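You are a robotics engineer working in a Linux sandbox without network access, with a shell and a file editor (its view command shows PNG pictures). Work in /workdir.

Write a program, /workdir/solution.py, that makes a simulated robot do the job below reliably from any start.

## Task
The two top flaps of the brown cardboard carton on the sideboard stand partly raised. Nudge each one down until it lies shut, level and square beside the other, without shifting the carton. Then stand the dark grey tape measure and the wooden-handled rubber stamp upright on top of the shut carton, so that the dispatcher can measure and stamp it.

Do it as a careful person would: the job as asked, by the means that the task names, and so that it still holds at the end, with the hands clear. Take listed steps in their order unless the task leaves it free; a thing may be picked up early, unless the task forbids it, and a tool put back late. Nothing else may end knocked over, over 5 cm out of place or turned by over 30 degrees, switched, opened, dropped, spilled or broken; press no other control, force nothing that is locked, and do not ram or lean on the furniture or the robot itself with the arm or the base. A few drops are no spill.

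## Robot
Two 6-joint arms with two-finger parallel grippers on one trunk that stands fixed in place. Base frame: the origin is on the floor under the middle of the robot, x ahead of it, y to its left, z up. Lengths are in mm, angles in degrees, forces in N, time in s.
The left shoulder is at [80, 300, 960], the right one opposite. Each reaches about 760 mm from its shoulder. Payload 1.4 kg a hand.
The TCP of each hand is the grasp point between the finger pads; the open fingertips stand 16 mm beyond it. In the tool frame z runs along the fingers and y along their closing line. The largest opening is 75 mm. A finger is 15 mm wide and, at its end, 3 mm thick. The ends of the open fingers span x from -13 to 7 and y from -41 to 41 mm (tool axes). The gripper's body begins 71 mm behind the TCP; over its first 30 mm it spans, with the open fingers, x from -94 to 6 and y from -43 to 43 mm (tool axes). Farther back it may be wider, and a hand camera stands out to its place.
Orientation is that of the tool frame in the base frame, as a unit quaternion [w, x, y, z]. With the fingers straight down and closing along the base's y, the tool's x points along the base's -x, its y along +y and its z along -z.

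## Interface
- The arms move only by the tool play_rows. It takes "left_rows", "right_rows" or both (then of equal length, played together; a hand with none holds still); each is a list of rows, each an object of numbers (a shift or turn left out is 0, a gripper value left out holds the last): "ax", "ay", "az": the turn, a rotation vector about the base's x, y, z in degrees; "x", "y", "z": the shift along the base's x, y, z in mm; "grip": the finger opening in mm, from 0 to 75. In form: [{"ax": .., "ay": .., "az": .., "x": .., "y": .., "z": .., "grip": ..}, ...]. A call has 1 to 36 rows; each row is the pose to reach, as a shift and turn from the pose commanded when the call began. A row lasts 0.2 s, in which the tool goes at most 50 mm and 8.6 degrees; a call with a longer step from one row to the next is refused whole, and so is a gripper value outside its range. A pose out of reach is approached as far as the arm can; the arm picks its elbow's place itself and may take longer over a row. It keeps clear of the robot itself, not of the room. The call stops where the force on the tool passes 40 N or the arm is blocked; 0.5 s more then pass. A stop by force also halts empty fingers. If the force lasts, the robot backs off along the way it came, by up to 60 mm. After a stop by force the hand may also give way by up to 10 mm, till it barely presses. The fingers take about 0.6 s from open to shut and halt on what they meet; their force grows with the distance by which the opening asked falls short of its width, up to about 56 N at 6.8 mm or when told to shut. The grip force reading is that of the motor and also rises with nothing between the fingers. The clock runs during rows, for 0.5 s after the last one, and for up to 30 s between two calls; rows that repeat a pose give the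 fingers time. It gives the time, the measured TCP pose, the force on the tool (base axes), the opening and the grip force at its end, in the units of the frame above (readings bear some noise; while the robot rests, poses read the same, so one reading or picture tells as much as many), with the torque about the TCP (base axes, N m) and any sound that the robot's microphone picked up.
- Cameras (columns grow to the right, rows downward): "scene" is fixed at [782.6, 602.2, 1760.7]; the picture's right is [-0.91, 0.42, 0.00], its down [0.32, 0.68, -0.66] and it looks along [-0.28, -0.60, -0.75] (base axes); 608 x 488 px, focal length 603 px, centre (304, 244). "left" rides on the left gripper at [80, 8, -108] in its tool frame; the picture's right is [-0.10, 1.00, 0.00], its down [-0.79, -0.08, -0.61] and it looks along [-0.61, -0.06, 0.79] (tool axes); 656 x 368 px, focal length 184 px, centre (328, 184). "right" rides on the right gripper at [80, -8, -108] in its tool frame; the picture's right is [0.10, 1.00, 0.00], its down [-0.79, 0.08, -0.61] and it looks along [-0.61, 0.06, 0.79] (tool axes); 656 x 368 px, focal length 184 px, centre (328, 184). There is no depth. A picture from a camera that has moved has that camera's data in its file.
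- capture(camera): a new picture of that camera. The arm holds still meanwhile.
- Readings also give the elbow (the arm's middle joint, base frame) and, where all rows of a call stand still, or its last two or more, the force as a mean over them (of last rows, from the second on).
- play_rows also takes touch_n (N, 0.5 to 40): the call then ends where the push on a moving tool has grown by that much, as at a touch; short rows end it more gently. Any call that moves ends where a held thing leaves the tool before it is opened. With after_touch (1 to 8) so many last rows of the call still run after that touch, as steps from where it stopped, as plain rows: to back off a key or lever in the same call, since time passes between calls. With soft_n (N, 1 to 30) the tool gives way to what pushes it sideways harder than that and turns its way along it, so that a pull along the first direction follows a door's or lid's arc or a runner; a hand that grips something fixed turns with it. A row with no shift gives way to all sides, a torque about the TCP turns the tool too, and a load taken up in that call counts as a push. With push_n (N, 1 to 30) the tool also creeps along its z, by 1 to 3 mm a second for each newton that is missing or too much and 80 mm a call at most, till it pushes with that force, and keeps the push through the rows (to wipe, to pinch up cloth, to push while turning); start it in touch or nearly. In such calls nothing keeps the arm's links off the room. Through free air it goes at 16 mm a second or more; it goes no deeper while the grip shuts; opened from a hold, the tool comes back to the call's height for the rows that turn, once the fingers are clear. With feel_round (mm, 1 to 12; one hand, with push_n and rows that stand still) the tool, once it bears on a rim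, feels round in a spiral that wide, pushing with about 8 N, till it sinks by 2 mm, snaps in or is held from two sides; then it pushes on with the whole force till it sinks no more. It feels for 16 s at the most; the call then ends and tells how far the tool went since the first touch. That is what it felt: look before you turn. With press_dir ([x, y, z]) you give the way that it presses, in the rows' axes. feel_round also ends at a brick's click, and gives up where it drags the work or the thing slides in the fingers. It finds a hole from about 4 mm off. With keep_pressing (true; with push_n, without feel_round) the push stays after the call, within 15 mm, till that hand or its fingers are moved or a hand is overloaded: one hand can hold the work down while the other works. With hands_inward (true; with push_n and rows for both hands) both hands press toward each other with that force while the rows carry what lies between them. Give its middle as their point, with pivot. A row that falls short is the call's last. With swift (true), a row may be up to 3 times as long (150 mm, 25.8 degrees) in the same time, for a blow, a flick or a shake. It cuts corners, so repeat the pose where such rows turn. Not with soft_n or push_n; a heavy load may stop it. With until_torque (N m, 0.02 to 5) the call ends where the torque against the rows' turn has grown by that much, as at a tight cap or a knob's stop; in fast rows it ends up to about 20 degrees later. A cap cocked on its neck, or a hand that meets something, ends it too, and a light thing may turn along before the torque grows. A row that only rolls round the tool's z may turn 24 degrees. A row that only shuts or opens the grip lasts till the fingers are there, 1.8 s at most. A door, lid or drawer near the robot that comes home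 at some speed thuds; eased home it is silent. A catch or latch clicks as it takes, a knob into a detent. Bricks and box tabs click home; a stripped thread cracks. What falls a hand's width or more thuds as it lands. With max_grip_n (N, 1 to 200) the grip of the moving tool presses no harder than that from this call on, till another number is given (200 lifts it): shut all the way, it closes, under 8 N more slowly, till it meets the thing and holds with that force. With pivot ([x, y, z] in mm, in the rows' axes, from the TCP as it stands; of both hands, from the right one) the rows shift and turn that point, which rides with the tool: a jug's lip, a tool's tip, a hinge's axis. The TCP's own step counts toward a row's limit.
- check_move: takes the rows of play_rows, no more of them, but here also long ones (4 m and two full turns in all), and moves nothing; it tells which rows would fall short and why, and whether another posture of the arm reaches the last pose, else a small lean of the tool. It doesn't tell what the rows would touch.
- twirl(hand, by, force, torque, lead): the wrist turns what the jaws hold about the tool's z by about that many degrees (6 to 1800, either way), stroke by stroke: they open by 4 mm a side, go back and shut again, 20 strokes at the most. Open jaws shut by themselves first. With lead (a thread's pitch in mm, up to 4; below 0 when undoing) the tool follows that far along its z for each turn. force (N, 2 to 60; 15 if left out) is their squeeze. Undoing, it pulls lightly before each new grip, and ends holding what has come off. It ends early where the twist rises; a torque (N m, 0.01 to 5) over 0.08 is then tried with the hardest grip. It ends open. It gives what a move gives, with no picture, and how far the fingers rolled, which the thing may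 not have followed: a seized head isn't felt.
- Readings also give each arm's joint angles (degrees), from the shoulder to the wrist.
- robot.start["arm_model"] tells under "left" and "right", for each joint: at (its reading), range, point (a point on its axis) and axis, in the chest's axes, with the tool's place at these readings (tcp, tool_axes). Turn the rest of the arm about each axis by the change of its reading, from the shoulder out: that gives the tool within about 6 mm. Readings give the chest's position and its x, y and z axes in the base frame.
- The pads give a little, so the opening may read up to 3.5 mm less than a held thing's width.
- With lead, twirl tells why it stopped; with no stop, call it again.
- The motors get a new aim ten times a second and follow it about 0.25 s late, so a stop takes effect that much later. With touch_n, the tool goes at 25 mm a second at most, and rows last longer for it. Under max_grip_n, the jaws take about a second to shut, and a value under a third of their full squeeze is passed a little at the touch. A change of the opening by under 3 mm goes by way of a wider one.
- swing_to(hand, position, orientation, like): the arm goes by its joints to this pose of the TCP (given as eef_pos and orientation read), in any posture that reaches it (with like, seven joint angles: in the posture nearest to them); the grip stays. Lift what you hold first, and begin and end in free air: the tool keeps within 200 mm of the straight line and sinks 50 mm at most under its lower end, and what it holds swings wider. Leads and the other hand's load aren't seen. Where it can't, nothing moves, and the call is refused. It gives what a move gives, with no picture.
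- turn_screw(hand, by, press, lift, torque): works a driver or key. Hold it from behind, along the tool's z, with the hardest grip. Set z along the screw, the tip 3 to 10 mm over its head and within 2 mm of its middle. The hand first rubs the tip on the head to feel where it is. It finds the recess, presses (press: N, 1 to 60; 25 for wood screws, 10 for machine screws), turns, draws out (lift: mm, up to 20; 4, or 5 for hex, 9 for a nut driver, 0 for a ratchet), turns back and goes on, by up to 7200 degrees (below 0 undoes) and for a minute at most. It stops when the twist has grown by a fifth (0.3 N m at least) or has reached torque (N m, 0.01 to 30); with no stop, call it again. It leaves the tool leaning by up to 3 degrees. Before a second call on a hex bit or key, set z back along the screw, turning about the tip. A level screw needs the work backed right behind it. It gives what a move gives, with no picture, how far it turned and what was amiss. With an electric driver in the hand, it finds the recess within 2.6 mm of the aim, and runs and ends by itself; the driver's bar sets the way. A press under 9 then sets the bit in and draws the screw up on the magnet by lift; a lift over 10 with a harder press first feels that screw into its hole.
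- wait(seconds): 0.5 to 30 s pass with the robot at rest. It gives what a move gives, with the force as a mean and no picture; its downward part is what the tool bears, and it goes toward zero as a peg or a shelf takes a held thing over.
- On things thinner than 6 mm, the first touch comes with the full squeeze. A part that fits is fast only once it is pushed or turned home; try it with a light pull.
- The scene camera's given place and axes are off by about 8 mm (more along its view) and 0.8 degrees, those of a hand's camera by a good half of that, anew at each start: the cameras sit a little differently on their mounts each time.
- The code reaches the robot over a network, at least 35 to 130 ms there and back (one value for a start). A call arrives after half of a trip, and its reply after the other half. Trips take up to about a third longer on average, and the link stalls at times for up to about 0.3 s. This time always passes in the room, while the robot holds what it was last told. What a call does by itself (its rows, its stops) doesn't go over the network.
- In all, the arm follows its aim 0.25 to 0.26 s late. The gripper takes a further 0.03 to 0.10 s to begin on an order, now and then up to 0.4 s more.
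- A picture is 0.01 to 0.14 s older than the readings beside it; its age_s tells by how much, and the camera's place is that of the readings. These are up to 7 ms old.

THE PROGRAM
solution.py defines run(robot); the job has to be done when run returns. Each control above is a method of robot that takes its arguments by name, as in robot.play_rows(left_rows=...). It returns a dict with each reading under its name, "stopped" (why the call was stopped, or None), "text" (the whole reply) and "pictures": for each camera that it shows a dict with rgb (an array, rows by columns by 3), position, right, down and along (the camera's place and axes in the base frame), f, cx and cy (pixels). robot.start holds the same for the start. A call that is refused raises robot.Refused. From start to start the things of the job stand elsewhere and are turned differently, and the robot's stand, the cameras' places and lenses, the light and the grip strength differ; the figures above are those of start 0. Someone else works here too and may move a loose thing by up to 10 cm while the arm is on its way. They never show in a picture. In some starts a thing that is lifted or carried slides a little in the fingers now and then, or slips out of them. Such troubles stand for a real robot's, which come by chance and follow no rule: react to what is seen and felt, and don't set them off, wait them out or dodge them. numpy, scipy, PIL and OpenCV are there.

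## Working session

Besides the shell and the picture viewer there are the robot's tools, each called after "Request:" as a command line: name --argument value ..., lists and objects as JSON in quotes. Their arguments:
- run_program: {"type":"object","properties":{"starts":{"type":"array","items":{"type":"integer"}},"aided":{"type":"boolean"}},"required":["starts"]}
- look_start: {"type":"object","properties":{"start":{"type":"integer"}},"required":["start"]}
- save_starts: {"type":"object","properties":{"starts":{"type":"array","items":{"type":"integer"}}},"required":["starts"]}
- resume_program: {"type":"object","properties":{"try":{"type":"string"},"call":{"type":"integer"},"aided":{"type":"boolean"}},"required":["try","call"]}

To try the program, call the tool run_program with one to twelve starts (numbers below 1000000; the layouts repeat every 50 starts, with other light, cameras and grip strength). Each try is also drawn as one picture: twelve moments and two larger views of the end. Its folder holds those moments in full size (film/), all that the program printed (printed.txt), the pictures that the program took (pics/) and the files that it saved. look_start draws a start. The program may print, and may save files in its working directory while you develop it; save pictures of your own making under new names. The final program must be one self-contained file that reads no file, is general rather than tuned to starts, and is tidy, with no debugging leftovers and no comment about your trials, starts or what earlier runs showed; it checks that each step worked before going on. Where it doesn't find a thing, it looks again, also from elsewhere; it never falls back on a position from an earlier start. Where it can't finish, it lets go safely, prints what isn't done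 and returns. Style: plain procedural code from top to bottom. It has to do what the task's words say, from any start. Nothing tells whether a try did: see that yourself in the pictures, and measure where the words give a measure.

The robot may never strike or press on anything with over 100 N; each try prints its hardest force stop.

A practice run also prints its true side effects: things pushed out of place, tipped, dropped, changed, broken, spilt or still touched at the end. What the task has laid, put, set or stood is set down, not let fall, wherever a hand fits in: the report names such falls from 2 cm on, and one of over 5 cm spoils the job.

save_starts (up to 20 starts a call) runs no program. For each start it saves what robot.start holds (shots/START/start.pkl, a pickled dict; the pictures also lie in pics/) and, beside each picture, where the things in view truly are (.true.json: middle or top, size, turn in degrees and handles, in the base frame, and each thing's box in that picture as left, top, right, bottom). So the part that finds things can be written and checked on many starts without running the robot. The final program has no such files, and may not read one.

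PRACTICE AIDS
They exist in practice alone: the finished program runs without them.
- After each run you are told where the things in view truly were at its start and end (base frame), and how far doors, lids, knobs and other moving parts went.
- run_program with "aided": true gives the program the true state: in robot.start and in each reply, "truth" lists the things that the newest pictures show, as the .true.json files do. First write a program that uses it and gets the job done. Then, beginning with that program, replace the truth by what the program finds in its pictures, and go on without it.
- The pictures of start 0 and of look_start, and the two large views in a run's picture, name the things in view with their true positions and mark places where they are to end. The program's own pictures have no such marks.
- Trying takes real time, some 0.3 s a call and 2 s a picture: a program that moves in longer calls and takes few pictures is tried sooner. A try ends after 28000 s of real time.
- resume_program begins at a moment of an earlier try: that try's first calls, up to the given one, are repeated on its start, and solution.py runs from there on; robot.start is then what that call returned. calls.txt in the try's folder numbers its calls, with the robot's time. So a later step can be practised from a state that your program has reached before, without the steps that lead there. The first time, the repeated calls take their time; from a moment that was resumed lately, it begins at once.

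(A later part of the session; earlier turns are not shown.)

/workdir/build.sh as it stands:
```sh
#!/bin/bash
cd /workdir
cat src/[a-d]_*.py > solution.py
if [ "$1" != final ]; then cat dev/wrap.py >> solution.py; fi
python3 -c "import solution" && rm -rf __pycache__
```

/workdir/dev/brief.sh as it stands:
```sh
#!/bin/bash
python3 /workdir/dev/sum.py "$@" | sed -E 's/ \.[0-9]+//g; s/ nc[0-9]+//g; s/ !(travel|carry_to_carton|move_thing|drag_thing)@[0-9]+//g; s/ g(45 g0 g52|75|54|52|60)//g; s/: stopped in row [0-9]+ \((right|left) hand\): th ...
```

Request:
run_program --starts '[4102,4207,4201,4224,4226,4252]'

```text
start 4102: the program ran to its end; ended at 197 s after 120 calls; force stops 0; side effects: none; picture: runs/026_start4102/film.png
truly, at the start (base frame, mm): untaped carton front flap middle [586.0, 36.0, 1076.0], turned to 34.8 degrees (shut 0.0, open 170.0); untaped carton back flap middle [468.0, 22.0, 1076.0], turned to 34.9 degrees (shut 0.0, open 170.0); tape measure middle [681.0, -323.0, 953.0], turned 91.0 degrees; untaped carton middle [527.0, 29.0, 983.0], turned 96.0 degrees; rubber stamp middle [497.0, 333.0, 959.0], turned 84.0 degrees; bolt box middle [472.0, 73.0, 954.0], turned 96.0 degrees; right case latch middle [537.0, 577.0, 934.0], turned to 100.0 degrees (shut 0.0, open 100.0); fourth sideboard door middle [421.0, 280.0, 477.0], turned to 0.0 degrees (shut 0.0, open 100.0)
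truly, at the end (base frame, mm): untaped carton front flap middle [577.0, 35.0, 1048.0], turned to -0.0 degrees (shut 0.0, open 170.0); untaped carton back flap middle [477.0, 23.0, 1048.0], turned to -0.0 degrees (shut 0.0, open 170.0); tape measure middle [568.0, -39.0, 1083.0], turned 27.0 degrees; untaped carton middle [527.0, 29.0, 983.0], turned 96.0 degrees; rubber stamp middle [494.0, 40.0, 1089.0], turned 49.0 degrees
truly, parts that move: untaped carton front flap turns from 0 (shut) to 170 (open) degrees: 34.8 at the start, -0 to 34.8 on the way, -0 at the end; untaped carton back flap turns from 0 (shut) to 170 (open) degrees: 34.9 at the start, -0 to 34.9 on the way, -0 at the end; right case latch turns from 0 (shut) to 100 (open) degrees: 100 at the start, 100 to 100 on the way, 100 at the end; fourth sideboard door turns from 0 (shut) to 100 (open) degrees: 0 at the start, 0 to 0 on the way, 0 at the end; left case latch turns from 0 (shut) to 100 (open) degrees: 100 at the start, 100 to 100 on the way, 100 at the end
clock 196 calls 120

start 4207: the program ran to its end; ended at 199 s after 117 calls; force stops 0; side effects: none; picture: runs/026_start4207/film.png
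truly, at the start (base frame, mm): untaped carton front flap middle [752.0, 54.0, 1076.0], turned to 34.8 degrees (shut 0.0, open 170.0); untaped carton back flap middle [636.0, 26.0, 1076.0], turned to 34.9 degrees (shut 0.0, open 170.0); tape measure middle [636.0, -192.0, 953.0], turned -75.0 degrees; untaped carton middle [694.0, 40.0, 983.0], turned 104.0 degrees; rubber stamp middle [493.0, 255.0, 959.0], turned 149.0 degrees; right case latch middle [537.0, 577.0, 934.0], turned to 100.0 degrees (shut 0.0, open 100.0); bolt box middle [633.0, 76.0, 954.0], turned 104.0 degrees; fourth sideboard door middle [421.0, 280.0, 477.0], turned to 0.0 degrees (shut 0.0, open 100.0); pin box middle [662.0, -40.0, 954.0], turned 104.0 degrees
truly, at the end (base frame, mm): untaped carton front flap middle [743.0, 52.0, 1048.0], turned to -0.0 degrees (shut 0.0, open 170.0); untaped carton back flap middle [645.0, 28.0, 1048.0], turned to -0.0 degrees (shut 0.0, open 170.0); tape measure middle [654.0, -45.0, 1083.0], turned 23.0 degrees; untaped carton middle [694.0, 40.0, 983.0], turned 104.0 degrees; rubber stamp middle [642.0, 96.0, 1089.0], turned 135.0 degrees; right case latch middle [537.0, 577.0, 934.0], turned to 100.0 degrees (shut 0.0, open 100.0)
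truly, parts that move: untaped carton front flap turns from 0 (shut) to 170 (open) degrees: 34.8 at the start, -0 to 34.8 on the way, -0 at the end; untaped carton back flap turns from 0 (shut) to 170 (open) degrees: 34.9 at the start, -0 to 34.9 on the way, -0 at the end; right case latch turns from 0 (shut) to 100 (open) degrees: 100 at the start, 100 to 100 on the way, 100 at the end; fourth sideboard door turns from 0 (shut) to 100 (open) degrees: 0 at the start, 0 to 0 on the way, 0 at the end
clock 198 calls 117

start 4201: the program ran to its end; ended at 196 s after 115 calls; force stops 0; side effects: none; picture: runs/026_start4201/film.png
truly, at the start (base frame, mm): untaped carton front flap middle [566.0, -67.0, 1076.0], turned to 34.8 degrees (shut 0.0, open 170.0); untaped carton back flap middle [484.0, 19.0, 1076.0], turned to 34.9 degrees (shut 0.0, open 170.0); tape measure middle [510.0, -281.0, 953.0], turned -73.0 degrees; untaped carton middle [525.0, -24.0, 983.0], turned 43.0 degrees; rubber stamp middle [694.0, 261.0, 959.0], turned 100.0 degrees; pin box middle [440.0, -36.0, 954.0], turned 43.0 degrees; bolt box middle [527.0, 47.0, 954.0], turned 43.0 degrees; right case latch middle [537.0, 577.0, 934.0], turned to 100.0 degrees (shut 0.0, open 100.0); fourth sideboard door middle [421.0, 280.0, 477.0], turned to 0.0 degrees (shut 0.0, open 100.0)
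truly, at the end (base frame, mm): untaped carton front flap middle [560.0, -61.0, 1048.0], turned to -0.0 degrees (shut 0.0, open 170.0); untaped carton back flap middle [490.0, 13.0, 1048.0], turned to -0.0 degrees (shut 0.0, open 170.0); tape measure middle [534.0, -59.0, 1083.0], turned 27.0 degrees; untaped carton middle [525.0, -24.0, 983.0], turned 43.0 degrees; rubber stamp middle [557.0, 48.0, 1089.0], turned 76.0 degrees
truly, parts that move: untaped carton front flap turns from 0 (shut) to 170 (open) degrees: 34.8 at the start, -0 to 34.8 on the way, -0 at the end; untaped carton back flap turns from 0 (shut) to 170 (open) degrees: 34.9 at the start, -0 to 34.9 on the way, -0 at the end; right case latch turns from 0 (shut) to 100 (open) degrees: 100 at the start, 100 to 100 on the way, 100 at the end; fourth sideboard door turns from 0 (shut) to 100 (open) degrees: 0 at the start, 0 to 0 on the way, 0 at the end
clock 195 calls 115

start 4224: the program ran to its end; ended at 192 s after 113 calls; force stops 0; side effects: none; picture: runs/026_start4224/film.png
truly, at the start (base frame, mm): untaped carton front flap middle [678.0, -79.0, 1076.0], turned to 34.8 degrees (shut 0.0, open 170.0); untaped carton back flap middle [564.0, -47.0, 1076.0], turned to 34.9 degrees (shut 0.0, open 170.0); tape measure middle [513.0, -375.0, 953.0], turned 82.0 degrees; untaped carton middle [621.0, -63.0, 983.0], turned 75.0 degrees; rubber stamp middle [610.0, 289.0, 959.0], turned -38.0 degrees; right case latch middle [437.0, 577.0, 934.0], turned to 100.0 degrees (shut 0.0, open 100.0); bolt box middle [586.0, -2.0, 954.0], turned 75.0 degrees
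truly, at the end (base frame, mm): untaped carton front flap middle [670.0, -76.0, 1048.0], turned to -0.0 degrees (shut 0.0, open 170.0); untaped carton back flap middle [572.0, -50.0, 1048.0], turned to -0.0 degrees (shut 0.0, open 170.0); tape measure middle [609.0, -130.0, 1083.0], turned -165.0 degrees; untaped carton middle [621.0, -63.0, 983.0], turned 75.0 degrees; rubber stamp middle [595.0, 3.0, 1089.0], turned -65.0 degrees
truly, parts that move: untaped carton front flap turns from 0 (shut) to 170 (open) degrees: 34.8 at the start, -0 to 34.8 on the way, -0 at the end; untaped carton back flap turns from 0 (shut) to 170 (open) degrees: 34.9 at the start, -0 to 34.9 on the way, -0 at the end; right case latch turns from 0 (shut) to 100 (open) degrees: 100 at the start, 100 to 100 on the way, 100 at the end; teal cordless driver direction slider slides from 0 (shut) to 12 (open) mm: 0 at the start, 0 to 0 on the way, 0 at the end; tool case lid turns from 180 (shut) to 0 (open) degrees: -0 at the start, -0 to -0 on the way, -0 at the end
clock 191 calls 113

start 4226: the program ran to its end; ended at 198 s after 114 calls; force stops 0; side effects: none; picture: runs/026_start4226/film.png
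truly, at the start (base frame, mm): untaped carton front flap middle [483.0, -134.0, 1076.0], turned to 34.8 degrees (shut 0.0, open 170.0); untaped carton back flap middle [513.0, -18.0, 1076.0], turned to 34.9 degrees (shut 0.0, open 170.0); tape measure middle [558.0, -308.0, 953.0], turned 96.0 degrees; untaped carton middle [498.0, -76.0, 983.0], turned -14.0 degrees; rubber stamp middle [403.0, 204.0, 959.0], turned -82.0 degrees; right case latch middle [437.0, 527.0, 934.0], turned to 100.0 degrees (shut 0.0, open 100.0); pin box middle [443.0, -10.0, 954.0], turned -14.0 degrees; tool case middle [560.0, 615.0, 937.0], turned -90.0 degrees; bolt box middle [559.0, -40.0, 954.0], turned -14.0 degrees; left case latch middle [437.0, 703.0, 934.0], turned to 100.0 degrees (shut 0.0, open 100.0)
truly, at the end (base frame, mm): untaped carton front flap middle [485.0, -125.0, 1048.0], turned to -0.0 degrees (shut 0.0, open 170.0); untaped carton back flap middle [511.0, -27.0, 1048.0], turned to -0.0 degrees (shut 0.0, open 170.0); tape measure middle [556.0, -117.0, 1083.0], turned -160.0 degrees; untaped carton middle [498.0, -76.0, 983.0], turned -14.0 degrees; rubber stamp middle [457.0, -37.0, 1089.0], turned -106.0 degrees; right case latch middle [437.0, 527.0, 934.0], turned to 100.0 degrees (shut 0.0, open 100.0); bolt box middle [559.0, -40.0, 954.0], turned -14.0 degrees
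truly, parts that move: untaped carton front flap turns from 0 (shut) to 170 (open) degrees: 34.8 at the start, -0 to 34.8 on the way, -0 at the end; untaped carton back flap turns from 0 (shut) to 170 (open) degrees: 34.9 at the start, -0 to 34.9 on the way, -0 at the end; right case latch turns from 0 (shut) to 100 (open) degrees: 100 at the start, 100 to 100 on the way, 100 at the end; left case latch turns from 0 (shut) to 100 (open) degrees: 100 at the start, 100 to 100 on the way, 100 at the end
clock 197 calls 114

start 4252: the program ran to its end; ended at 179 s after 113 calls; force stops 0; side effects: none; picture: runs/026_start4252/film.png
truly, at the start (base frame, mm): untaped carton front flap middle [586.0, 36.0, 1076.0], turned to 34.8 degrees (shut 0.0, open 170.0); untaped carton back flap middle [468.0, 22.0, 1076.0], turned to 34.9 degrees (shut 0.0, open 170.0); tape measure middle [681.0, -323.0, 953.0], turned 91.0 degrees; untaped carton middle [527.0, 29.0, 983.0], turned 96.0 degrees; rubber stamp middle [497.0, 333.0, 959.0], turned 84.0 degrees; bolt box middle [472.0, 73.0, 954.0], turned 96.0 degrees; pin box middle [485.0, -46.0, 954.0], turned 96.0 degrees; right case latch middle [537.0, 577.0, 934.0], turned to 100.0 degrees (shut 0.0, open 100.0); fourth sideboard door middle [421.0, 280.0, 477.0], turned to 0.0 degrees (shut 0.0, open 100.0)
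truly, at the end (base frame, mm): untaped carton front flap middle [577.0, 35.0, 1048.0], turned to -0.0 degrees (shut 0.0, open 170.0); untaped carton back flap middle [477.0, 23.0, 1048.0], turned to -0.0 degrees (shut 0.0, open 170.0); tape measure middle [563.0, -37.0, 1083.0], turned -150.0 degrees; untaped carton middle [527.0, 29.0, 983.0], turned 96.0 degrees; rubber stamp middle [504.0, 62.0, 1089.0], turned 52.0 degrees; right case latch middle [537.0, 577.0, 934.0], turned to 100.0 degrees (shut 0.0, open 100.0)
truly, parts that move: untaped carton front flap turns from 0 (shut) to 170 (open) degrees: 34.8 at the start, -0 to 34.8 on the way, -0 at the end; untaped carton back flap turns from 0 (shut) to 170 (open) degrees: 34.9 at the start, -0 to 34.9 on the way, -0 at the end; right case latch turns from 0 (shut) to 100 (open) degrees: 100 at the start, 100 to 100 on the way, 100 at the end; fourth sideboard door turns from 0 (shut) to 100 (open) degrees: 0 at the start, 0 to 0 on the way, 0 at the end; left case latch turns from 0 (shut) to 100 (open) degrees: 100 at the start, 100 to 100 on the way, 100 at the end
clock 178 calls 113
```

```bash
cd /workdir && dev/brief.sh runs/026* | cut -c1-200; for r in runs/026*; do echo $r; grep -A14 -m1 "move_thing {.*direct=False" $r/log.txt | grep -o "\-> \[.*\] A.* o [0-9.]*" | sed 's/ T \[.*\] o/ o/' | tr -s ' ' | cut -c1-90; done
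```

```text
026_start4102 F *16 F *30 A:r/75/F g64 g70 A:r/75/T g32 A:l/75/T g30
026_start4201 F *15 F *28 A:r/75/F g68 g71 A:r/75/T g32 A:l/75/T g30
026_start4207 F *15 F *30 A:r/75/F g66 g71 A:r/75/T g32 A:l/75/T g29
026_start4224 F *13 F *26 A:r/75/F g67 g71 A:r/75/T g32 A:l/75/T g30
026_start4226 F *13 F *26 A:r/75/F g65 g69 A:r/75/T g32 A:l/75/T g28
026_start4252 F *14 F A:r/75/F g68 g71 A:r/75/T g32 A:l/75/T g29
runs/026_start4102
-> [ 681. -328.5 984.3] A(h5 t50 r-1) F [-4.1 1.1 0.1] o 64.2
-> [ 680.3 -328.3 983.9] A(h5 t50 r-1) F [-5.1 0.4 -1.6] o 75.0
-> [ 679.1 -328.4 966.4] A(h5 t49 r-1) F [ 7.7 -1.1 2.3] o 75.0
-> [ 680.9 -328.5 971.1] A(h5 t50 r-1) F [-9.5 0.9 -3.2] o 75.0
-> [ 681.4 -328.6 971.8] A(h5 t50 r-1) F [ 2.9 -0.2 1. ] o 69.8
-> [ 673.1 -328.7 1001.9] A(h5 t47 r-1) F [-10. 0.7 -6.1] o 69.8
runs/026_start4201
-> [ 511.1 -279.1 972.2] A(h21 t48 r1) F [-2.1 -0.7 1.3] o 67.8
-> [ 511.6 -280.1 972.6] A(h21 t48 r1) F [ 0.4 -0.4 -0.4] o 74.9
-> [ 512.1 -279.1 967.2] A(h21 t49 r1) F [-0.6 -0.3 2.1] o 74.9
-> [ 511.5 -278.9 961.8] A(h21 t48 r1) F [0.6 0.9 2.1] o 74.9
-> [ 511.5 -279. 961.6] A(h21 t48 r1) F [-1.8 0.4 1.3] o 71.4
-> [ 500.8 -278.3 978.6] A(h23 t44 r4) F [-4.4 -0.3 -5.9] o 71.4
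runs/026_start4207
-> [ 632.8 -189.3 982.9] A(h15 t51 r-2) F [-1.4 -1.1 1.6] o 66.5
-> [ 633. -188.7 983. ] A(h15 t51 r-2) F [ 0.3 -0.9 2.5] o 74.9
-> [ 633.4 -188.7 975.3] A(h15 t51 r-2) F [ 0. -0.9 3.4] o 74.9
-> [ 632.8 -189.5 971.5] A(h15 t51 r-2) F [0. 0.7 0.8] o 74.9
-> [ 632.9 -189.3 971.2] A(h15 t51 r-2) F [-2.3 -0.5 1.3] o 71.4
-> [ 622.4 -190.9 988.7] A(h15 t47 r-2) F [-12.3 -2.7 -6.5] o 71.4
runs/026_start4224
-> [ 508.9 -376. 973.9] A(h-10 t48 r1) F [-1. 0.7 2.7] o 66.7
-> [ 508.9 -376. 973.9] A(h-10 t48 r1) F [-1.2 -1.1 1.3] o 75.0
-> [ 509.8 -376.7 963.9] A(h-10 t48 r1) F [ 1.3 -0.1 2.6] o 75.0
-> [ 510.6 -376.5 963.6] A(h-10 t48 r1) F [-0.1 -0.2 2.4] o 71.3
-> [ 500.3 -374.4 980.5] A(h-10 t44 r1) F [-0.5 -0.2 -4.3] o 71.3
runs/026_start4226
-> [ 562.3 -304.4 972. ] A(h5 t47 r3) F [-2.9 0.1 0. ] o 64.6
-> [ 562.3 -304.4 972. ] A(h5 t47 r3) F [-3.1 0. -0.7] o 75.1
-> [ 562.2 -303.5 963.2] A(h5 t47 r3) F [ 3.8 -1.3 2.4] o 75.1
-> [ 562.1 -303.9 962.4] A(h5 t47 r3) F [-0.5 0.1 2. ] o 69.1
-> [ 551.2 -303.7 979.4] A(h5 t42 r3) F [-7.6 0.3 -5.6] o 69.1
runs/026_start4252
-> [ 675.3 -325.1 976.7] A(h4 t50 r-2) F [ 2.7 -0.6 2.1] o 67.8
-> [ 675.2 -325.2 976.7] A(h4 t50 r-2) F [ 1.1 -0.1 1. ] o 75.0
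-> [ 674.1 -325. 965.7] A(h4 t49 r-1) F [2.3 0.1 1.5] o 75.0
-> [ 674.7 -324.9 964.6] A(h4 t50 r-2) F [4.5 0.2 1.1] o 71.4
-> [ 665.2 -325.1 989.9] A(h4 t46 r-1) F [-15.8 1.7 -7.3] o 71.4
```

```bash
cd /workdir && ./build.sh && grep -c "else -0.3" solution.py
```

```text
0
```

Request:
run_program --starts '[4314,4317,4319,4321,4322,4323,4325,4327,4328,4329,4331,4337]'

```text
start 4314: the program ran to its end; ended at 181 s after 111 calls; force stops 0; side effects: none; picture: runs/027_start4314/film.png
truly, at the start (base frame, mm): untaped carton front flap middle [646.0, -47.0, 1076.0], turned to 34.8 degrees (shut 0.0, open 170.0); untaped carton back flap middle [758.0, -7.0, 1076.0], turned to 34.9 degrees (shut 0.0, open 170.0); tape measure middle [542.0, -317.0, 953.0], turned 86.0 degrees; untaped carton middle [702.0, -27.0, 983.0], turned -70.0 degrees; rubber stamp middle [477.0, 311.0, 959.0], turned -83.0 degrees; right case latch middle [537.0, 577.0, 934.0], turned to 100.0 degrees (shut 0.0, open 100.0); fourth sideboard door middle [421.0, 280.0, 477.0], turned to 0.0 degrees (shut 0.0, open 100.0)
truly, at the end (base frame, mm): untaped carton front flap middle [654.0, -44.0, 1048.0], turned to -0.0 degrees (shut 0.0, open 170.0); untaped carton back flap middle [750.0, -10.0, 1048.0], turned to -0.0 degrees (shut 0.0, open 170.0); tape measure middle [658.0, -113.0, 1083.0], turned 16.0 degrees; untaped carton middle [702.0, -27.0, 983.0], turned -70.0 degrees; rubber stamp middle [643.0, 31.0, 1089.0], turned -107.0 degrees; right case latch middle [537.0, 577.0, 934.0], turned to 100.0 degrees (shut 0.0, open 100.0)
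truly, parts that move: untaped carton front flap turns from 0 (shut) to 170 (open) degrees: 34.8 at the start, -0 to 34.8 on the way, -0 at the end; untaped carton back flap turns from 0 (shut) to 170 (open) degrees: 34.9 at the start, 0 to 34.9 on the way, -0 at the end; right case latch turns from 0 (shut) to 100 (open) degrees: 100 at the start, 100 to 100 on the way, 100 at the end; fourth sideboard door turns from 0 (shut) to 100 (open) degrees: 0 at the start, 0 to 0 on the way, 0 at the end
clock 180 calls 111

start 4317: the program ran to its end; ended at 193 s after 110 calls; force stops 0; side effects: none; picture: runs/027_start4317/film.png
truly, at the start (base frame, mm): untaped carton front flap middle [636.0, 39.0, 1076.0], turned to 34.8 degrees (shut 0.0, open 170.0); untaped carton back flap middle [668.0, -75.0, 1076.0], turned to 34.8 degrees (shut 0.0, open 170.0); tape measure middle [686.0, -267.0, 953.0], turned 160.0 degrees; untaped carton middle [652.0, -18.0, 983.0], turned -165.0 degrees; rubber stamp middle [497.0, 271.0, 959.0], turned 106.0 degrees; right case latch middle [537.0, 577.0, 934.0], turned to 100.0 degrees (shut 0.0, open 100.0); bolt box middle [617.0, -80.0, 954.0], turned -165.0 degrees; fourth sideboard door middle [421.0, 280.0, 477.0], turned to 0.0 degrees (shut 0.0, open 100.0)
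truly, at the end (base frame, mm): untaped carton front flap middle [639.0, 31.0, 1048.0], turned to -0.0 degrees (shut 0.0, open 170.0); untaped carton back flap middle [666.0, -67.0, 1048.0], turned to -0.0 degrees (shut 0.0, open 170.0); tape measure middle [636.0, -67.0, 1083.0], turned -159.0 degrees; untaped carton middle [652.0, -18.0, 983.0], turned -164.0 degrees; rubber stamp middle [575.0, 7.0, 1089.0], turned 75.0 degrees
truly, parts that move: untaped carton front flap turns from 0 (shut) to 170 (open) degrees: 34.8 at the start, -0 to 34.8 on the way, -0 at the end; untaped carton back flap turns from 0 (shut) to 170 (open) degrees: 34.8 at the start, -0 to 34.8 on the way, -0 at the end; right case latch turns from 0 (shut) to 100 (open) degrees: 100 at the start, 100 to 100 on the way, 100 at the end; fourth sideboard door turns from 0 (shut) to 100 (open) degrees: 0 at the start, 0 to 0 on the way, 0 at the end
clock 192 calls 110

start 4319: the program ran to its end; ended at 140 s after 86 calls; force stops 0; side effects: none; picture: runs/027_start4319/film.png
truly, at the start (base frame, mm): untaped carton front flap middle [520.0, 100.0, 1076.0], turned to 34.8 degrees (shut 0.0, open 170.0); untaped carton back flap middle [414.0, 44.0, 1076.0], turned to 34.9 degrees (shut 0.0, open 170.0); tape measure middle [529.0, -167.0, 953.0], turned 38.0 degrees; untaped carton middle [467.0, 72.0, 983.0], turned 118.0 degrees; rubber stamp middle [496.0, 306.0, 959.0], turned 145.0 degrees; bolt box middle [399.0, 93.0, 954.0], turned 118.0 degrees; pin box middle [455.0, -13.0, 954.0], turned 118.0 degrees; right case latch middle [437.0, 627.0, 934.0], turned to 100.0 degrees (shut 0.0, open 100.0)
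truly, at the end (base frame, mm): untaped carton front flap middle [512.0, 96.0, 1048.0], turned to -0.0 degrees (shut 0.0, open 170.0); untaped carton back flap middle [422.0, 48.0, 1048.0], turned to -0.0 degrees (shut 0.0, open 170.0); tape measure middle [506.0, 11.0, 1083.0], turned 33.0 degrees; untaped carton middle [467.0, 72.0, 983.0], turned 118.0 degrees; rubber stamp middle [479.0, 131.0, 1089.0], turned 133.0 degrees; right case latch middle [437.0, 627.0, 934.0], turned to 100.0 degrees (shut 0.0, open 100.0)
truly, parts that move: untaped carton front flap turns from 0 (shut) to 170 (open) degrees: 34.8 at the start, -0 to 34.8 on the way, -0 at the end; untaped carton back flap turns from 0 (shut) to 170 (open) degrees: 34.9 at the start, -0 to 34.9 on the way, -0 at the end; right case latch turns from 0 (shut) to 100 (open) degrees: 100 at the start, 100 to 100 on the way, 100 at the end
clock 139 calls 86

start 4321: the program ran to its end; ended at 145 s after 90 calls; force stops 0; side effects: none; picture: runs/027_start4321/film.png
truly, at the start (base frame, mm): untaped carton front flap middle [535.0, -9.0, 1076.0], turned to 34.8 degrees (shut 0.0, open 170.0); untaped carton back flap middle [529.0, 109.0, 1076.0], turned to 34.9 degrees (shut 0.0, open 170.0); tape measure middle [664.0, -219.0, 953.0], turned -114.0 degrees; untaped carton middle [532.0, 50.0, 983.0], turned 3.0 degrees; rubber stamp middle [580.0, 208.0, 959.0], turned -151.0 degrees; bolt box middle [579.0, 102.0, 954.0], turned 3.0 degrees; right case latch middle [537.0, 577.0, 934.0], turned to 100.0 degrees (shut 0.0, open 100.0); fourth sideboard door middle [421.0, 280.0, 477.0], turned to 0.0 degrees (shut 0.0, open 100.0)
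truly, at the end (base frame, mm): untaped carton front flap middle [535.0, 0.0, 1048.0], turned to -0.0 degrees (shut 0.0, open 170.0); untaped carton back flap middle [529.0, 100.0, 1048.0], turned to -0.0 degrees (shut 0.0, open 170.0); tape measure middle [554.0, 20.0, 1083.0], turned -147.0 degrees; untaped carton middle [532.0, 50.0, 983.0], turned 3.0 degrees; rubber stamp middle [460.0, 73.0, 1089.0], turned -144.0 degrees; right case latch middle [537.0, 577.0, 934.0], turned to 100.0 degrees (shut 0.0, open 100.0)
truly, parts that move: untaped carton front flap turns from 0 (shut) to 170 (open) degrees: 34.8 at the start, -0 to 34.8 on the way, -0 at the end; untaped carton back flap turns from 0 (shut) to 170 (open) degrees: 34.9 at the start, -0 to 34.9 on the way, -0 at the end; right case latch turns from 0 (shut) to 100 (open) degrees: 100 at the start, 100 to 100 on the way, 100 at the end; fourth sideboard door turns from 0 (shut) to 100 (open) degrees: 0 at the start, 0 to 0 on the way, 0 at the end
clock 145 calls 90

start 4322: the program ran to its end; ended at 156 s after 90 calls; force stops 0; side effects: none; picture: runs/027_start4322/film.png
truly, at the start (base frame, mm): untaped carton front flap middle [472.0, 55.0, 1076.0], turned to 34.8 degrees (shut 0.0, open 170.0); untaped carton back flap middle [514.0, -57.0, 1076.0], turned to 34.8 degrees (shut 0.0, open 170.0); tape measure middle [566.0, -315.0, 953.0], turned 120.0 degrees; untaped carton middle [493.0, -1.0, 983.0], turned -159.0 degrees; rubber stamp middle [532.0, 308.0, 959.0], turned 48.0 degrees; right case latch middle [437.0, 577.0, 934.0], turned to 100.0 degrees (shut 0.0, open 100.0); pin box middle [576.0, -23.0, 954.0], turned -159.0 degrees
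truly, at the end (base frame, mm): untaped carton front flap middle [475.0, 46.0, 1048.0], turned to -0.0 degrees (shut 0.0, open 170.0); untaped carton back flap middle [511.0, -48.0, 1048.0], turned to -0.0 degrees (shut 0.0, open 170.0); tape measure middle [534.0, -17.0, 1083.0], turned -151.0 degrees; untaped carton middle [493.0, -1.0, 983.0], turned -159.0 degrees; rubber stamp middle [416.0, 6.0, 1089.0], turned 8.0 degrees
truly, parts that move: untaped carton front flap turns from 0 (shut) to 170 (open) degrees: 34.8 at the start, -0 to 34.8 on the way, -0 at the end; untaped carton back flap turns from 0 (shut) to 170 (open) degrees: 34.8 at the start, -0 to 34.8 on the way, -0 at the end; right case latch turns from 0 (shut) to 100 (open) degrees: 100 at the start, 100 to 100 on the way, 100 at the end; tool case lid turns from 180 (shut) to 0 (open) degrees: -0 at the start, -0 to -0 on the way, -0 at the end
clock 155 calls 90

start 4323: the program ran to its end; ended at 190 s after 117 calls; force stops 0; side effects: none; picture: runs/027_start4323/film.png
truly, at the start (base frame, mm): untaped carton front flap middle [513.0, 13.0, 1076.0], turned to 34.8 degrees (shut 0.0, open 170.0); untaped carton back flap middle [621.0, 63.0, 1076.0], turned to 34.9 degrees (shut 0.0, open 170.0); tape measure middle [577.0, -254.0, 953.0], turned -79.0 degrees; untaped carton middle [567.0, 38.0, 983.0], turned -65.0 degrees; rubber stamp middle [640.0, 277.0, 959.0], turned 74.0 degrees; right case latch middle [587.0, 627.0, 934.0], turned to 100.0 degrees (shut 0.0, open 100.0); bolt box middle [633.0, 14.0, 954.0], turned -65.0 degrees; fourth sideboard door middle [471.0, 330.0, 477.0], turned to 0.0 degrees (shut 0.0, open 100.0)
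truly, at the end (base frame, mm): untaped carton front flap middle [521.0, 17.0, 1048.0], turned to -0.0 degrees (shut 0.0, open 170.0); untaped carton back flap middle [613.0, 59.0, 1048.0], turned to -0.0 degrees (shut 0.0, open 170.0); tape measure middle [576.0, -38.0, 1083.0], turned 29.0 degrees; untaped carton middle [567.0, 38.0, 983.0], turned -65.0 degrees; rubber stamp middle [523.0, 68.0, 1089.0], turned 57.0 degrees
truly, parts that move: untaped carton front flap turns from 0 (shut) to 170 (open) degrees: 34.8 at the start, -0 to 34.8 on the way, -0 at the end; untaped carton back flap turns from 0 (shut) to 170 (open) degrees: 34.9 at the start, -0 to 34.9 on the way, -0 at the end; right case latch turns from 0 (shut) to 100 (open) degrees: 100 at the start, 100 to 100 on the way, 100 at the end; fourth sideboard door turns from 0 (shut) to 100 (open) degrees: 0 at the start, 0 to 0 on the way, 0 at the end
clock 190 calls 117

start 4325: the program ran to its end; ended at 162 s after 91 calls; force stops 0; side effects: none; picture: runs/027_start4325/film.png
truly, at the start (base frame, mm): untaped carton front flap middle [572.0, -65.0, 1076.0], turned to 34.8 degrees (shut 0.0, open 170.0); untaped carton back flap middle [468.0, -9.0, 1076.0], turned to 34.9 degrees (shut 0.0, open 170.0); tape measure middle [569.0, -262.0, 953.0], turned 76.0 degrees; untaped carton middle [520.0, -37.0, 983.0], turned 61.0 degrees; rubber stamp middle [431.0, 207.0, 959.0], turned -119.0 degrees; right case latch middle [437.0, 577.0, 934.0], turned to 100.0 degrees (shut 0.0, open 100.0); pin box middle [443.0, -75.0, 954.0], turned 61.0 degrees
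truly, at the end (base frame, mm): untaped carton front flap middle [564.0, -61.0, 1048.0], turned to -0.0 degrees (shut 0.0, open 170.0); untaped carton back flap middle [476.0, -13.0, 1048.0], turned to -0.0 degrees (shut 0.0, open 170.0); tape measure middle [529.0, -94.0, 1083.0], turned 23.0 degrees; untaped carton middle [520.0, -37.0, 983.0], turned 62.0 degrees; rubber stamp middle [516.0, 13.0, 1089.0], turned -141.0 degrees
truly, parts that move: untaped carton front flap turns from 0 (shut) to 170 (open) degrees: 34.8 at the start, -0 to 34.8 on the way, -0 at the end; untaped carton back flap turns from 0 (shut) to 170 (open) degrees: 34.9 at the start, -0 to 34.9 on the way, -0 at the end; right case latch turns from 0 (shut) to 100 (open) degrees: 100 at the start, 100 to 100 on the way, 100 at the end
clock 161 calls 91

start 4327: the program ran to its end; ended at 161 s after 88 calls; force stops 0; side effects: none; picture: runs/027_start4327/film.png
truly, at the start (base frame, mm): untaped carton front flap middle [390.0, -46.0, 1076.0], turned to 34.8 degrees (shut 0.0, open 170.0); untaped carton back flap middle [502.0, -84.0, 1076.0], turned to 34.9 degrees (shut 0.0, open 170.0); tape measure middle [521.0, -378.0, 953.0], turned -151.0 degrees; untaped carton middle [446.0, -65.0, 983.0], turned -109.0 degrees; rubber stamp middle [408.0, 166.0, 959.0], turned 128.0 degrees; right case latch middle [437.0, 527.0, 934.0], turned to 100.0 degrees (shut 0.0, open 100.0); pin box middle [516.0, -14.0, 954.0], turned -109.0 degrees; hex socket middle [620.0, 510.0, 936.0], turned -90.0 degrees; bolt box middle [478.0, -128.0, 954.0], turned -109.0 degrees; tool case middle [560.0, 615.0, 937.0], turned -90.0 degrees; hex socket middle [650.0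, 540.0, 936.0], turned -90.0 degrees; left case latch middle [437.0, 703.0, 934.0], turned to 100.0 degrees (shut 0.0, open 100.0)
truly, at the end (base frame, mm): untaped carton front flap middle [398.0, -49.0, 1048.0], turned to -0.0 degrees (shut 0.0, open 170.0); untaped carton back flap middle [494.0, -81.0, 1048.0], turned to -0.0 degrees (shut 0.0, open 170.0); tape measure middle [462.0, -136.0, 1083.0], turned -158.0 degrees; untaped carton middle [446.0, -65.0, 983.0], turned -108.0 degrees; rubber stamp middle [432.0, -22.0, 1089.0], turned 108.0 degrees; right case latch middle [437.0, 527.0, 934.0], turned to 100.0 degrees (shut 0.0, open 100.0); hex socket middle [620.0, 510.0, 936.0], turned -90.0 degrees; hex socket middle [650.0, 540.0, 936.0], turned -90.0 degrees; tool case middle [560.0, 615.0, 937.0], turned -90.0 degrees
truly, parts that move: untaped carton front flap turns from 0 (shut) to 170 (open) degrees: 34.8 at the start, -0 to 34.8 on the way, -0 at the end; untaped carton back flap turns from 0 (shut) to 170 (open) degrees: 34.9 at the start, -0 to 34.9 on the way, -0 at the end; right case latch turns from 0 (shut) to 100 (open) degrees: 100 at the start, 100 to 100 on the way, 100 at the end; left case latch turns from 0 (shut) to 100 (open) degrees: 100 at the start, 100 to 100 on the way, 100 at the end
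clock 160 calls 88

start 4328: the program ran to its end; ended at 136 s after 81 calls; force stops 0; side effects: none; picture: runs/027_start4328/film.png
truly, at the start (base frame, mm): untaped carton front flap middle [633.0, -66.0, 1076.0], turned to 34.8 degrees (shut 0.0, open 170.0); untaped carton back flap middle [651.0, 52.0, 1076.0], turned to 34.9 degrees (shut 0.0, open 170.0); tape measure middle [669.0, -195.0, 953.0], turned -159.0 degrees; untaped carton middle [642.0, -7.0, 983.0], turned -9.0 degrees; rubber stamp middle [571.0, 191.0, 959.0], turned 49.0 degrees; right case latch middle [487.0, 577.0, 934.0], turned to 100.0 degrees (shut 0.0, open 100.0)
truly, at the end (base frame, mm): untaped carton front flap middle [635.0, -57.0, 1048.0], turned to -0.0 degrees (shut 0.0, open 170.0); untaped carton back flap middle [650.0, 43.0, 1048.0], turned to -0.0 degrees (shut 0.0, open 170.0); tape measure middle [594.0, -37.0, 1083.0], turned -154.0 degrees; untaped carton middle [642.0, -7.0, 983.0], turned -8.0 degrees; rubber stamp middle [580.0, 40.0, 1089.0], turned 36.0 degrees
truly, parts that move: untaped carton front flap turns from 0 (shut) to 170 (open) degrees: 34.8 at the start, -0 to 34.8 on the way, -0 at the end; untaped carton back flap turns from 0 (shut) to 170 (open) degrees: 34.9 at the start, -0 to 34.9 on the way, -0 at the end; right case latch turns from 0 (shut) to 100 (open) degrees: 100 at the start, 100 to 100 on the way, 100 at the end
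clock 135 calls 81

start 4329: the program ran to its end; ended at 153 s after 91 calls; force stops 0; side effects: none; picture: runs/027_start4329/film.png
truly, at the start (base frame, mm): untaped carton front flap middle [463.0, 75.0, 1076.0], turned to 34.8 degrees (shut 0.0, open 170.0); untaped carton back flap middle [571.0, 127.0, 1076.0], turned to 34.9 degrees (shut 0.0, open 170.0); tape measure middle [556.0, -301.0, 953.0], turned -45.0 degrees; untaped carton middle [517.0, 101.0, 983.0], turned -65.0 degrees; rubber stamp middle [591.0, 320.0, 959.0], turned -101.0 degrees; pin box middle [532.0, 186.0, 954.0], turned -65.0 degrees; right case latch middle [437.0, 577.0, 934.0], turned to 100.0 degrees (shut 0.0, open 100.0); hex socket middle [620.0, 560.0, 936.0], turned -90.0 degrees
truly, at the end (base frame, mm): untaped carton front flap middle [471.0, 79.0, 1048.0], turned to -0.0 degrees (shut 0.0, open 170.0); untaped carton back flap middle [563.0, 123.0, 1048.0], turned to -0.0 degrees (shut 0.0, open 170.0); tape measure middle [519.0, 25.0, 1083.0], turned 35.0 degrees; untaped carton middle [517.0, 101.0, 983.0], turned -64.0 degrees; rubber stamp middle [540.0, 142.0, 1089.0], turned -85.0 degrees; right case latch middle [437.0, 577.0, 934.0], turned to 100.0 degrees (shut 0.0, open 100.0)
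truly, parts that move: untaped carton front flap turns from 0 (shut) to 170 (open) degrees: 34.8 at the start, -0 to 34.8 on the way, -0 at the end; untaped carton back flap turns from 0 (shut) to 170 (open) degrees: 34.9 at the start, -0 to 34.9 on the way, -0 at the end; right case latch turns from 0 (shut) to 100 (open) degrees: 100 at the start, 100 to 100 on the way, 100 at the end; left case latch turns from 0 (shut) to 100 (open) degrees: 100 at the start, 100 to 100 on the way, 100 at the end; tool case lid turns from 180 (shut) to 0 (open) degrees: -0 at the start, -0 to -0 on the way, -0 at the end
clock 152 calls 91

start 4331: the program ran to its end; ended at 143 s after 85 calls; force stops 0; side effects: none; picture: runs/027_start4331/film.png
truly, at the start (base frame, mm): untaped carton front flap middle [516.0, 83.0, 1076.0], turned to 34.8 degrees (shut 0.0, open 170.0); untaped carton back flap middle [400.0, 107.0, 1076.0], turned to 34.9 degrees (shut 0.0, open 170.0); tape measure middle [567.0, -143.0, 953.0], turned 35.0 degrees; untaped carton middle [458.0, 95.0, 983.0], turned 78.0 degrees; rubber stamp middle [472.0, 340.0, 959.0], turned -156.0 degrees; bolt box middle [419.0, 154.0, 954.0], turned 78.0 degrees; right case latch middle [487.0, 627.0, 934.0], turned to 100.0 degrees (shut 0.0, open 100.0)
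truly, at the end (base frame, mm): untaped carton front flap middle [507.0, 85.0, 1048.0], turned to -0.0 degrees (shut 0.0, open 170.0); untaped carton back flap middle [409.0, 105.0, 1048.0], turned to -0.0 degrees (shut 0.0, open 170.0); tape measure middle [471.0, 19.0, 1083.0], turned 37.0 degrees; untaped carton middle [458.0, 95.0, 983.0], turned 78.0 degrees; rubber stamp middle [440.0, 124.0, 1089.0], turned 173.0 degrees
truly, parts that move: untaped carton front flap turns from 0 (shut) to 170 (open) degrees: 34.8 at the start, -0 to 34.8 on the way, -0 at the end; untaped carton back flap turns from 0 (shut) to 170 (open) degrees: 34.9 at the start, -0 to 34.9 on the way, -0 at the end; right case latch turns from 0 (shut) to 100 (open) degrees: 100 at the start, 100 to 100 on the way, 100 at the end
clock 142 calls 85

start 4337: the program ran to its end; ended at 156 s after 88 calls; force stops 0; side effects: none; picture: runs/027_start4337/film.png
truly, at the start (base frame, mm): untaped carton front flap middle [499.0, -33.0, 1076.0], turned to 34.8 degrees (shut 0.0, open 170.0); untaped carton back flap middle [609.0, 11.0, 1076.0], turned to 34.9 degrees (shut 0.0, open 170.0); tape measure middle [582.0, -311.0, 953.0], turned 51.0 degrees; untaped carton middle [554.0, -11.0, 983.0], turned -68.0 degrees; rubber stamp middle [384.0, 292.0, 959.0], turned -159.0 degrees; right case latch middle [437.0, 577.0, 934.0], turned to 100.0 degrees (shut 0.0, open 100.0); pin box middle [574.0, 73.0, 954.0], turned -68.0 degrees; hex socket middle [620.0, 560.0, 936.0], turned -90.0 degrees
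truly, at the end (base frame, mm): untaped carton front flap middle [507.0, -30.0, 1048.0], turned to -0.0 degrees (shut 0.0, open 170.0); untaped carton back flap middle [601.0, 8.0, 1048.0], turned to -0.0 degrees (shut 0.0, open 170.0); tape measure middle [579.0, -74.0, 1083.0], turned 24.0 degrees; untaped carton middle [554.0, -11.0, 983.0], turned -68.0 degrees; rubber stamp middle [505.0, 25.0, 1089.0], turned 169.0 degrees; right case latch middle [437.0, 577.0, 934.0], turned to 100.0 degrees (shut 0.0, open 100.0); hex socket middle [620.0, 560.0, 936.0], turned -90.0 degrees
truly, parts that move: untaped carton front flap turns from 0 (shut) to 170 (open) degrees: 34.8 at the start, -0 to 34.8 on the way, -0 at the end; untaped carton back flap turns from 0 (shut) to 170 (open) degrees: 34.9 at the start, -0 to 34.9 on the way, -0 at the end; right case latch turns from 0 (shut) to 100 (open) degrees: 100 at the start, 100 to 100 on the way, 100 at the end
clock 155 calls 88
```

```bash
cd /workdir && dev/brief.sh runs/027* | cut -c1-160; ./build.sh final && wc -l solution.py && awk 'length>120' solution.py | wc -l; grep -n -i "open(\|pickle\|truth\|print(\|debug\|import " solution.py; python3 -m pyflakes solution.py 2>&1 | head -5; md5sum solution.py
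```

```text
027_start4314 F *14 F *27 A:r/75/F g32 A:r/75/T g32 A:l/75/T g30 g51
027_start4317 F *14 F A:r/75/T g32 STOP@46slip ANEW@49 A:r/75/T g32 A:l/75/T g30
027_start4319 F *12 F *25 A:r/75/T g32 A:l/75/T g29
027_start4321 F F *26 A:r/75/T g32 A:l/60/T g28
027_start4322 F *12 F *26 A:r/75/T g32 A:l/75/T g30
027_start4323 F *14 F A:r/75/F g32 A:r/75/T g32 A:l/75/T g29
027_start4325 F *13 F *26 A:r/75/T g32 A:l/75/T g29
027_start4327 F *13 F *26 A:r/75/T g32 A:l/75/T g29
027_start4328 F *11 F *23 A:r/75/T g32 A:l/75/T g28
027_start4329 F F *26 A:r/75/T g32 A:l/60/T g29
027_start4331 F *11 F A:r/75/T g32 A:l/75/T g29
027_start4337 F *13 F *27 A:r/75/T g32 A:l/75/T g30
1432 solution.py
0
8:from collections import namedtuple
10:import cv2
11:import numpy as np
12:from scipy.spatial.transform import Rotation
1432:        print(f"Not done: {what}.")
python3.13: No module named pyflakes
ad38f326aa1ceef39cee9de1bf7cd494  solution.py
```

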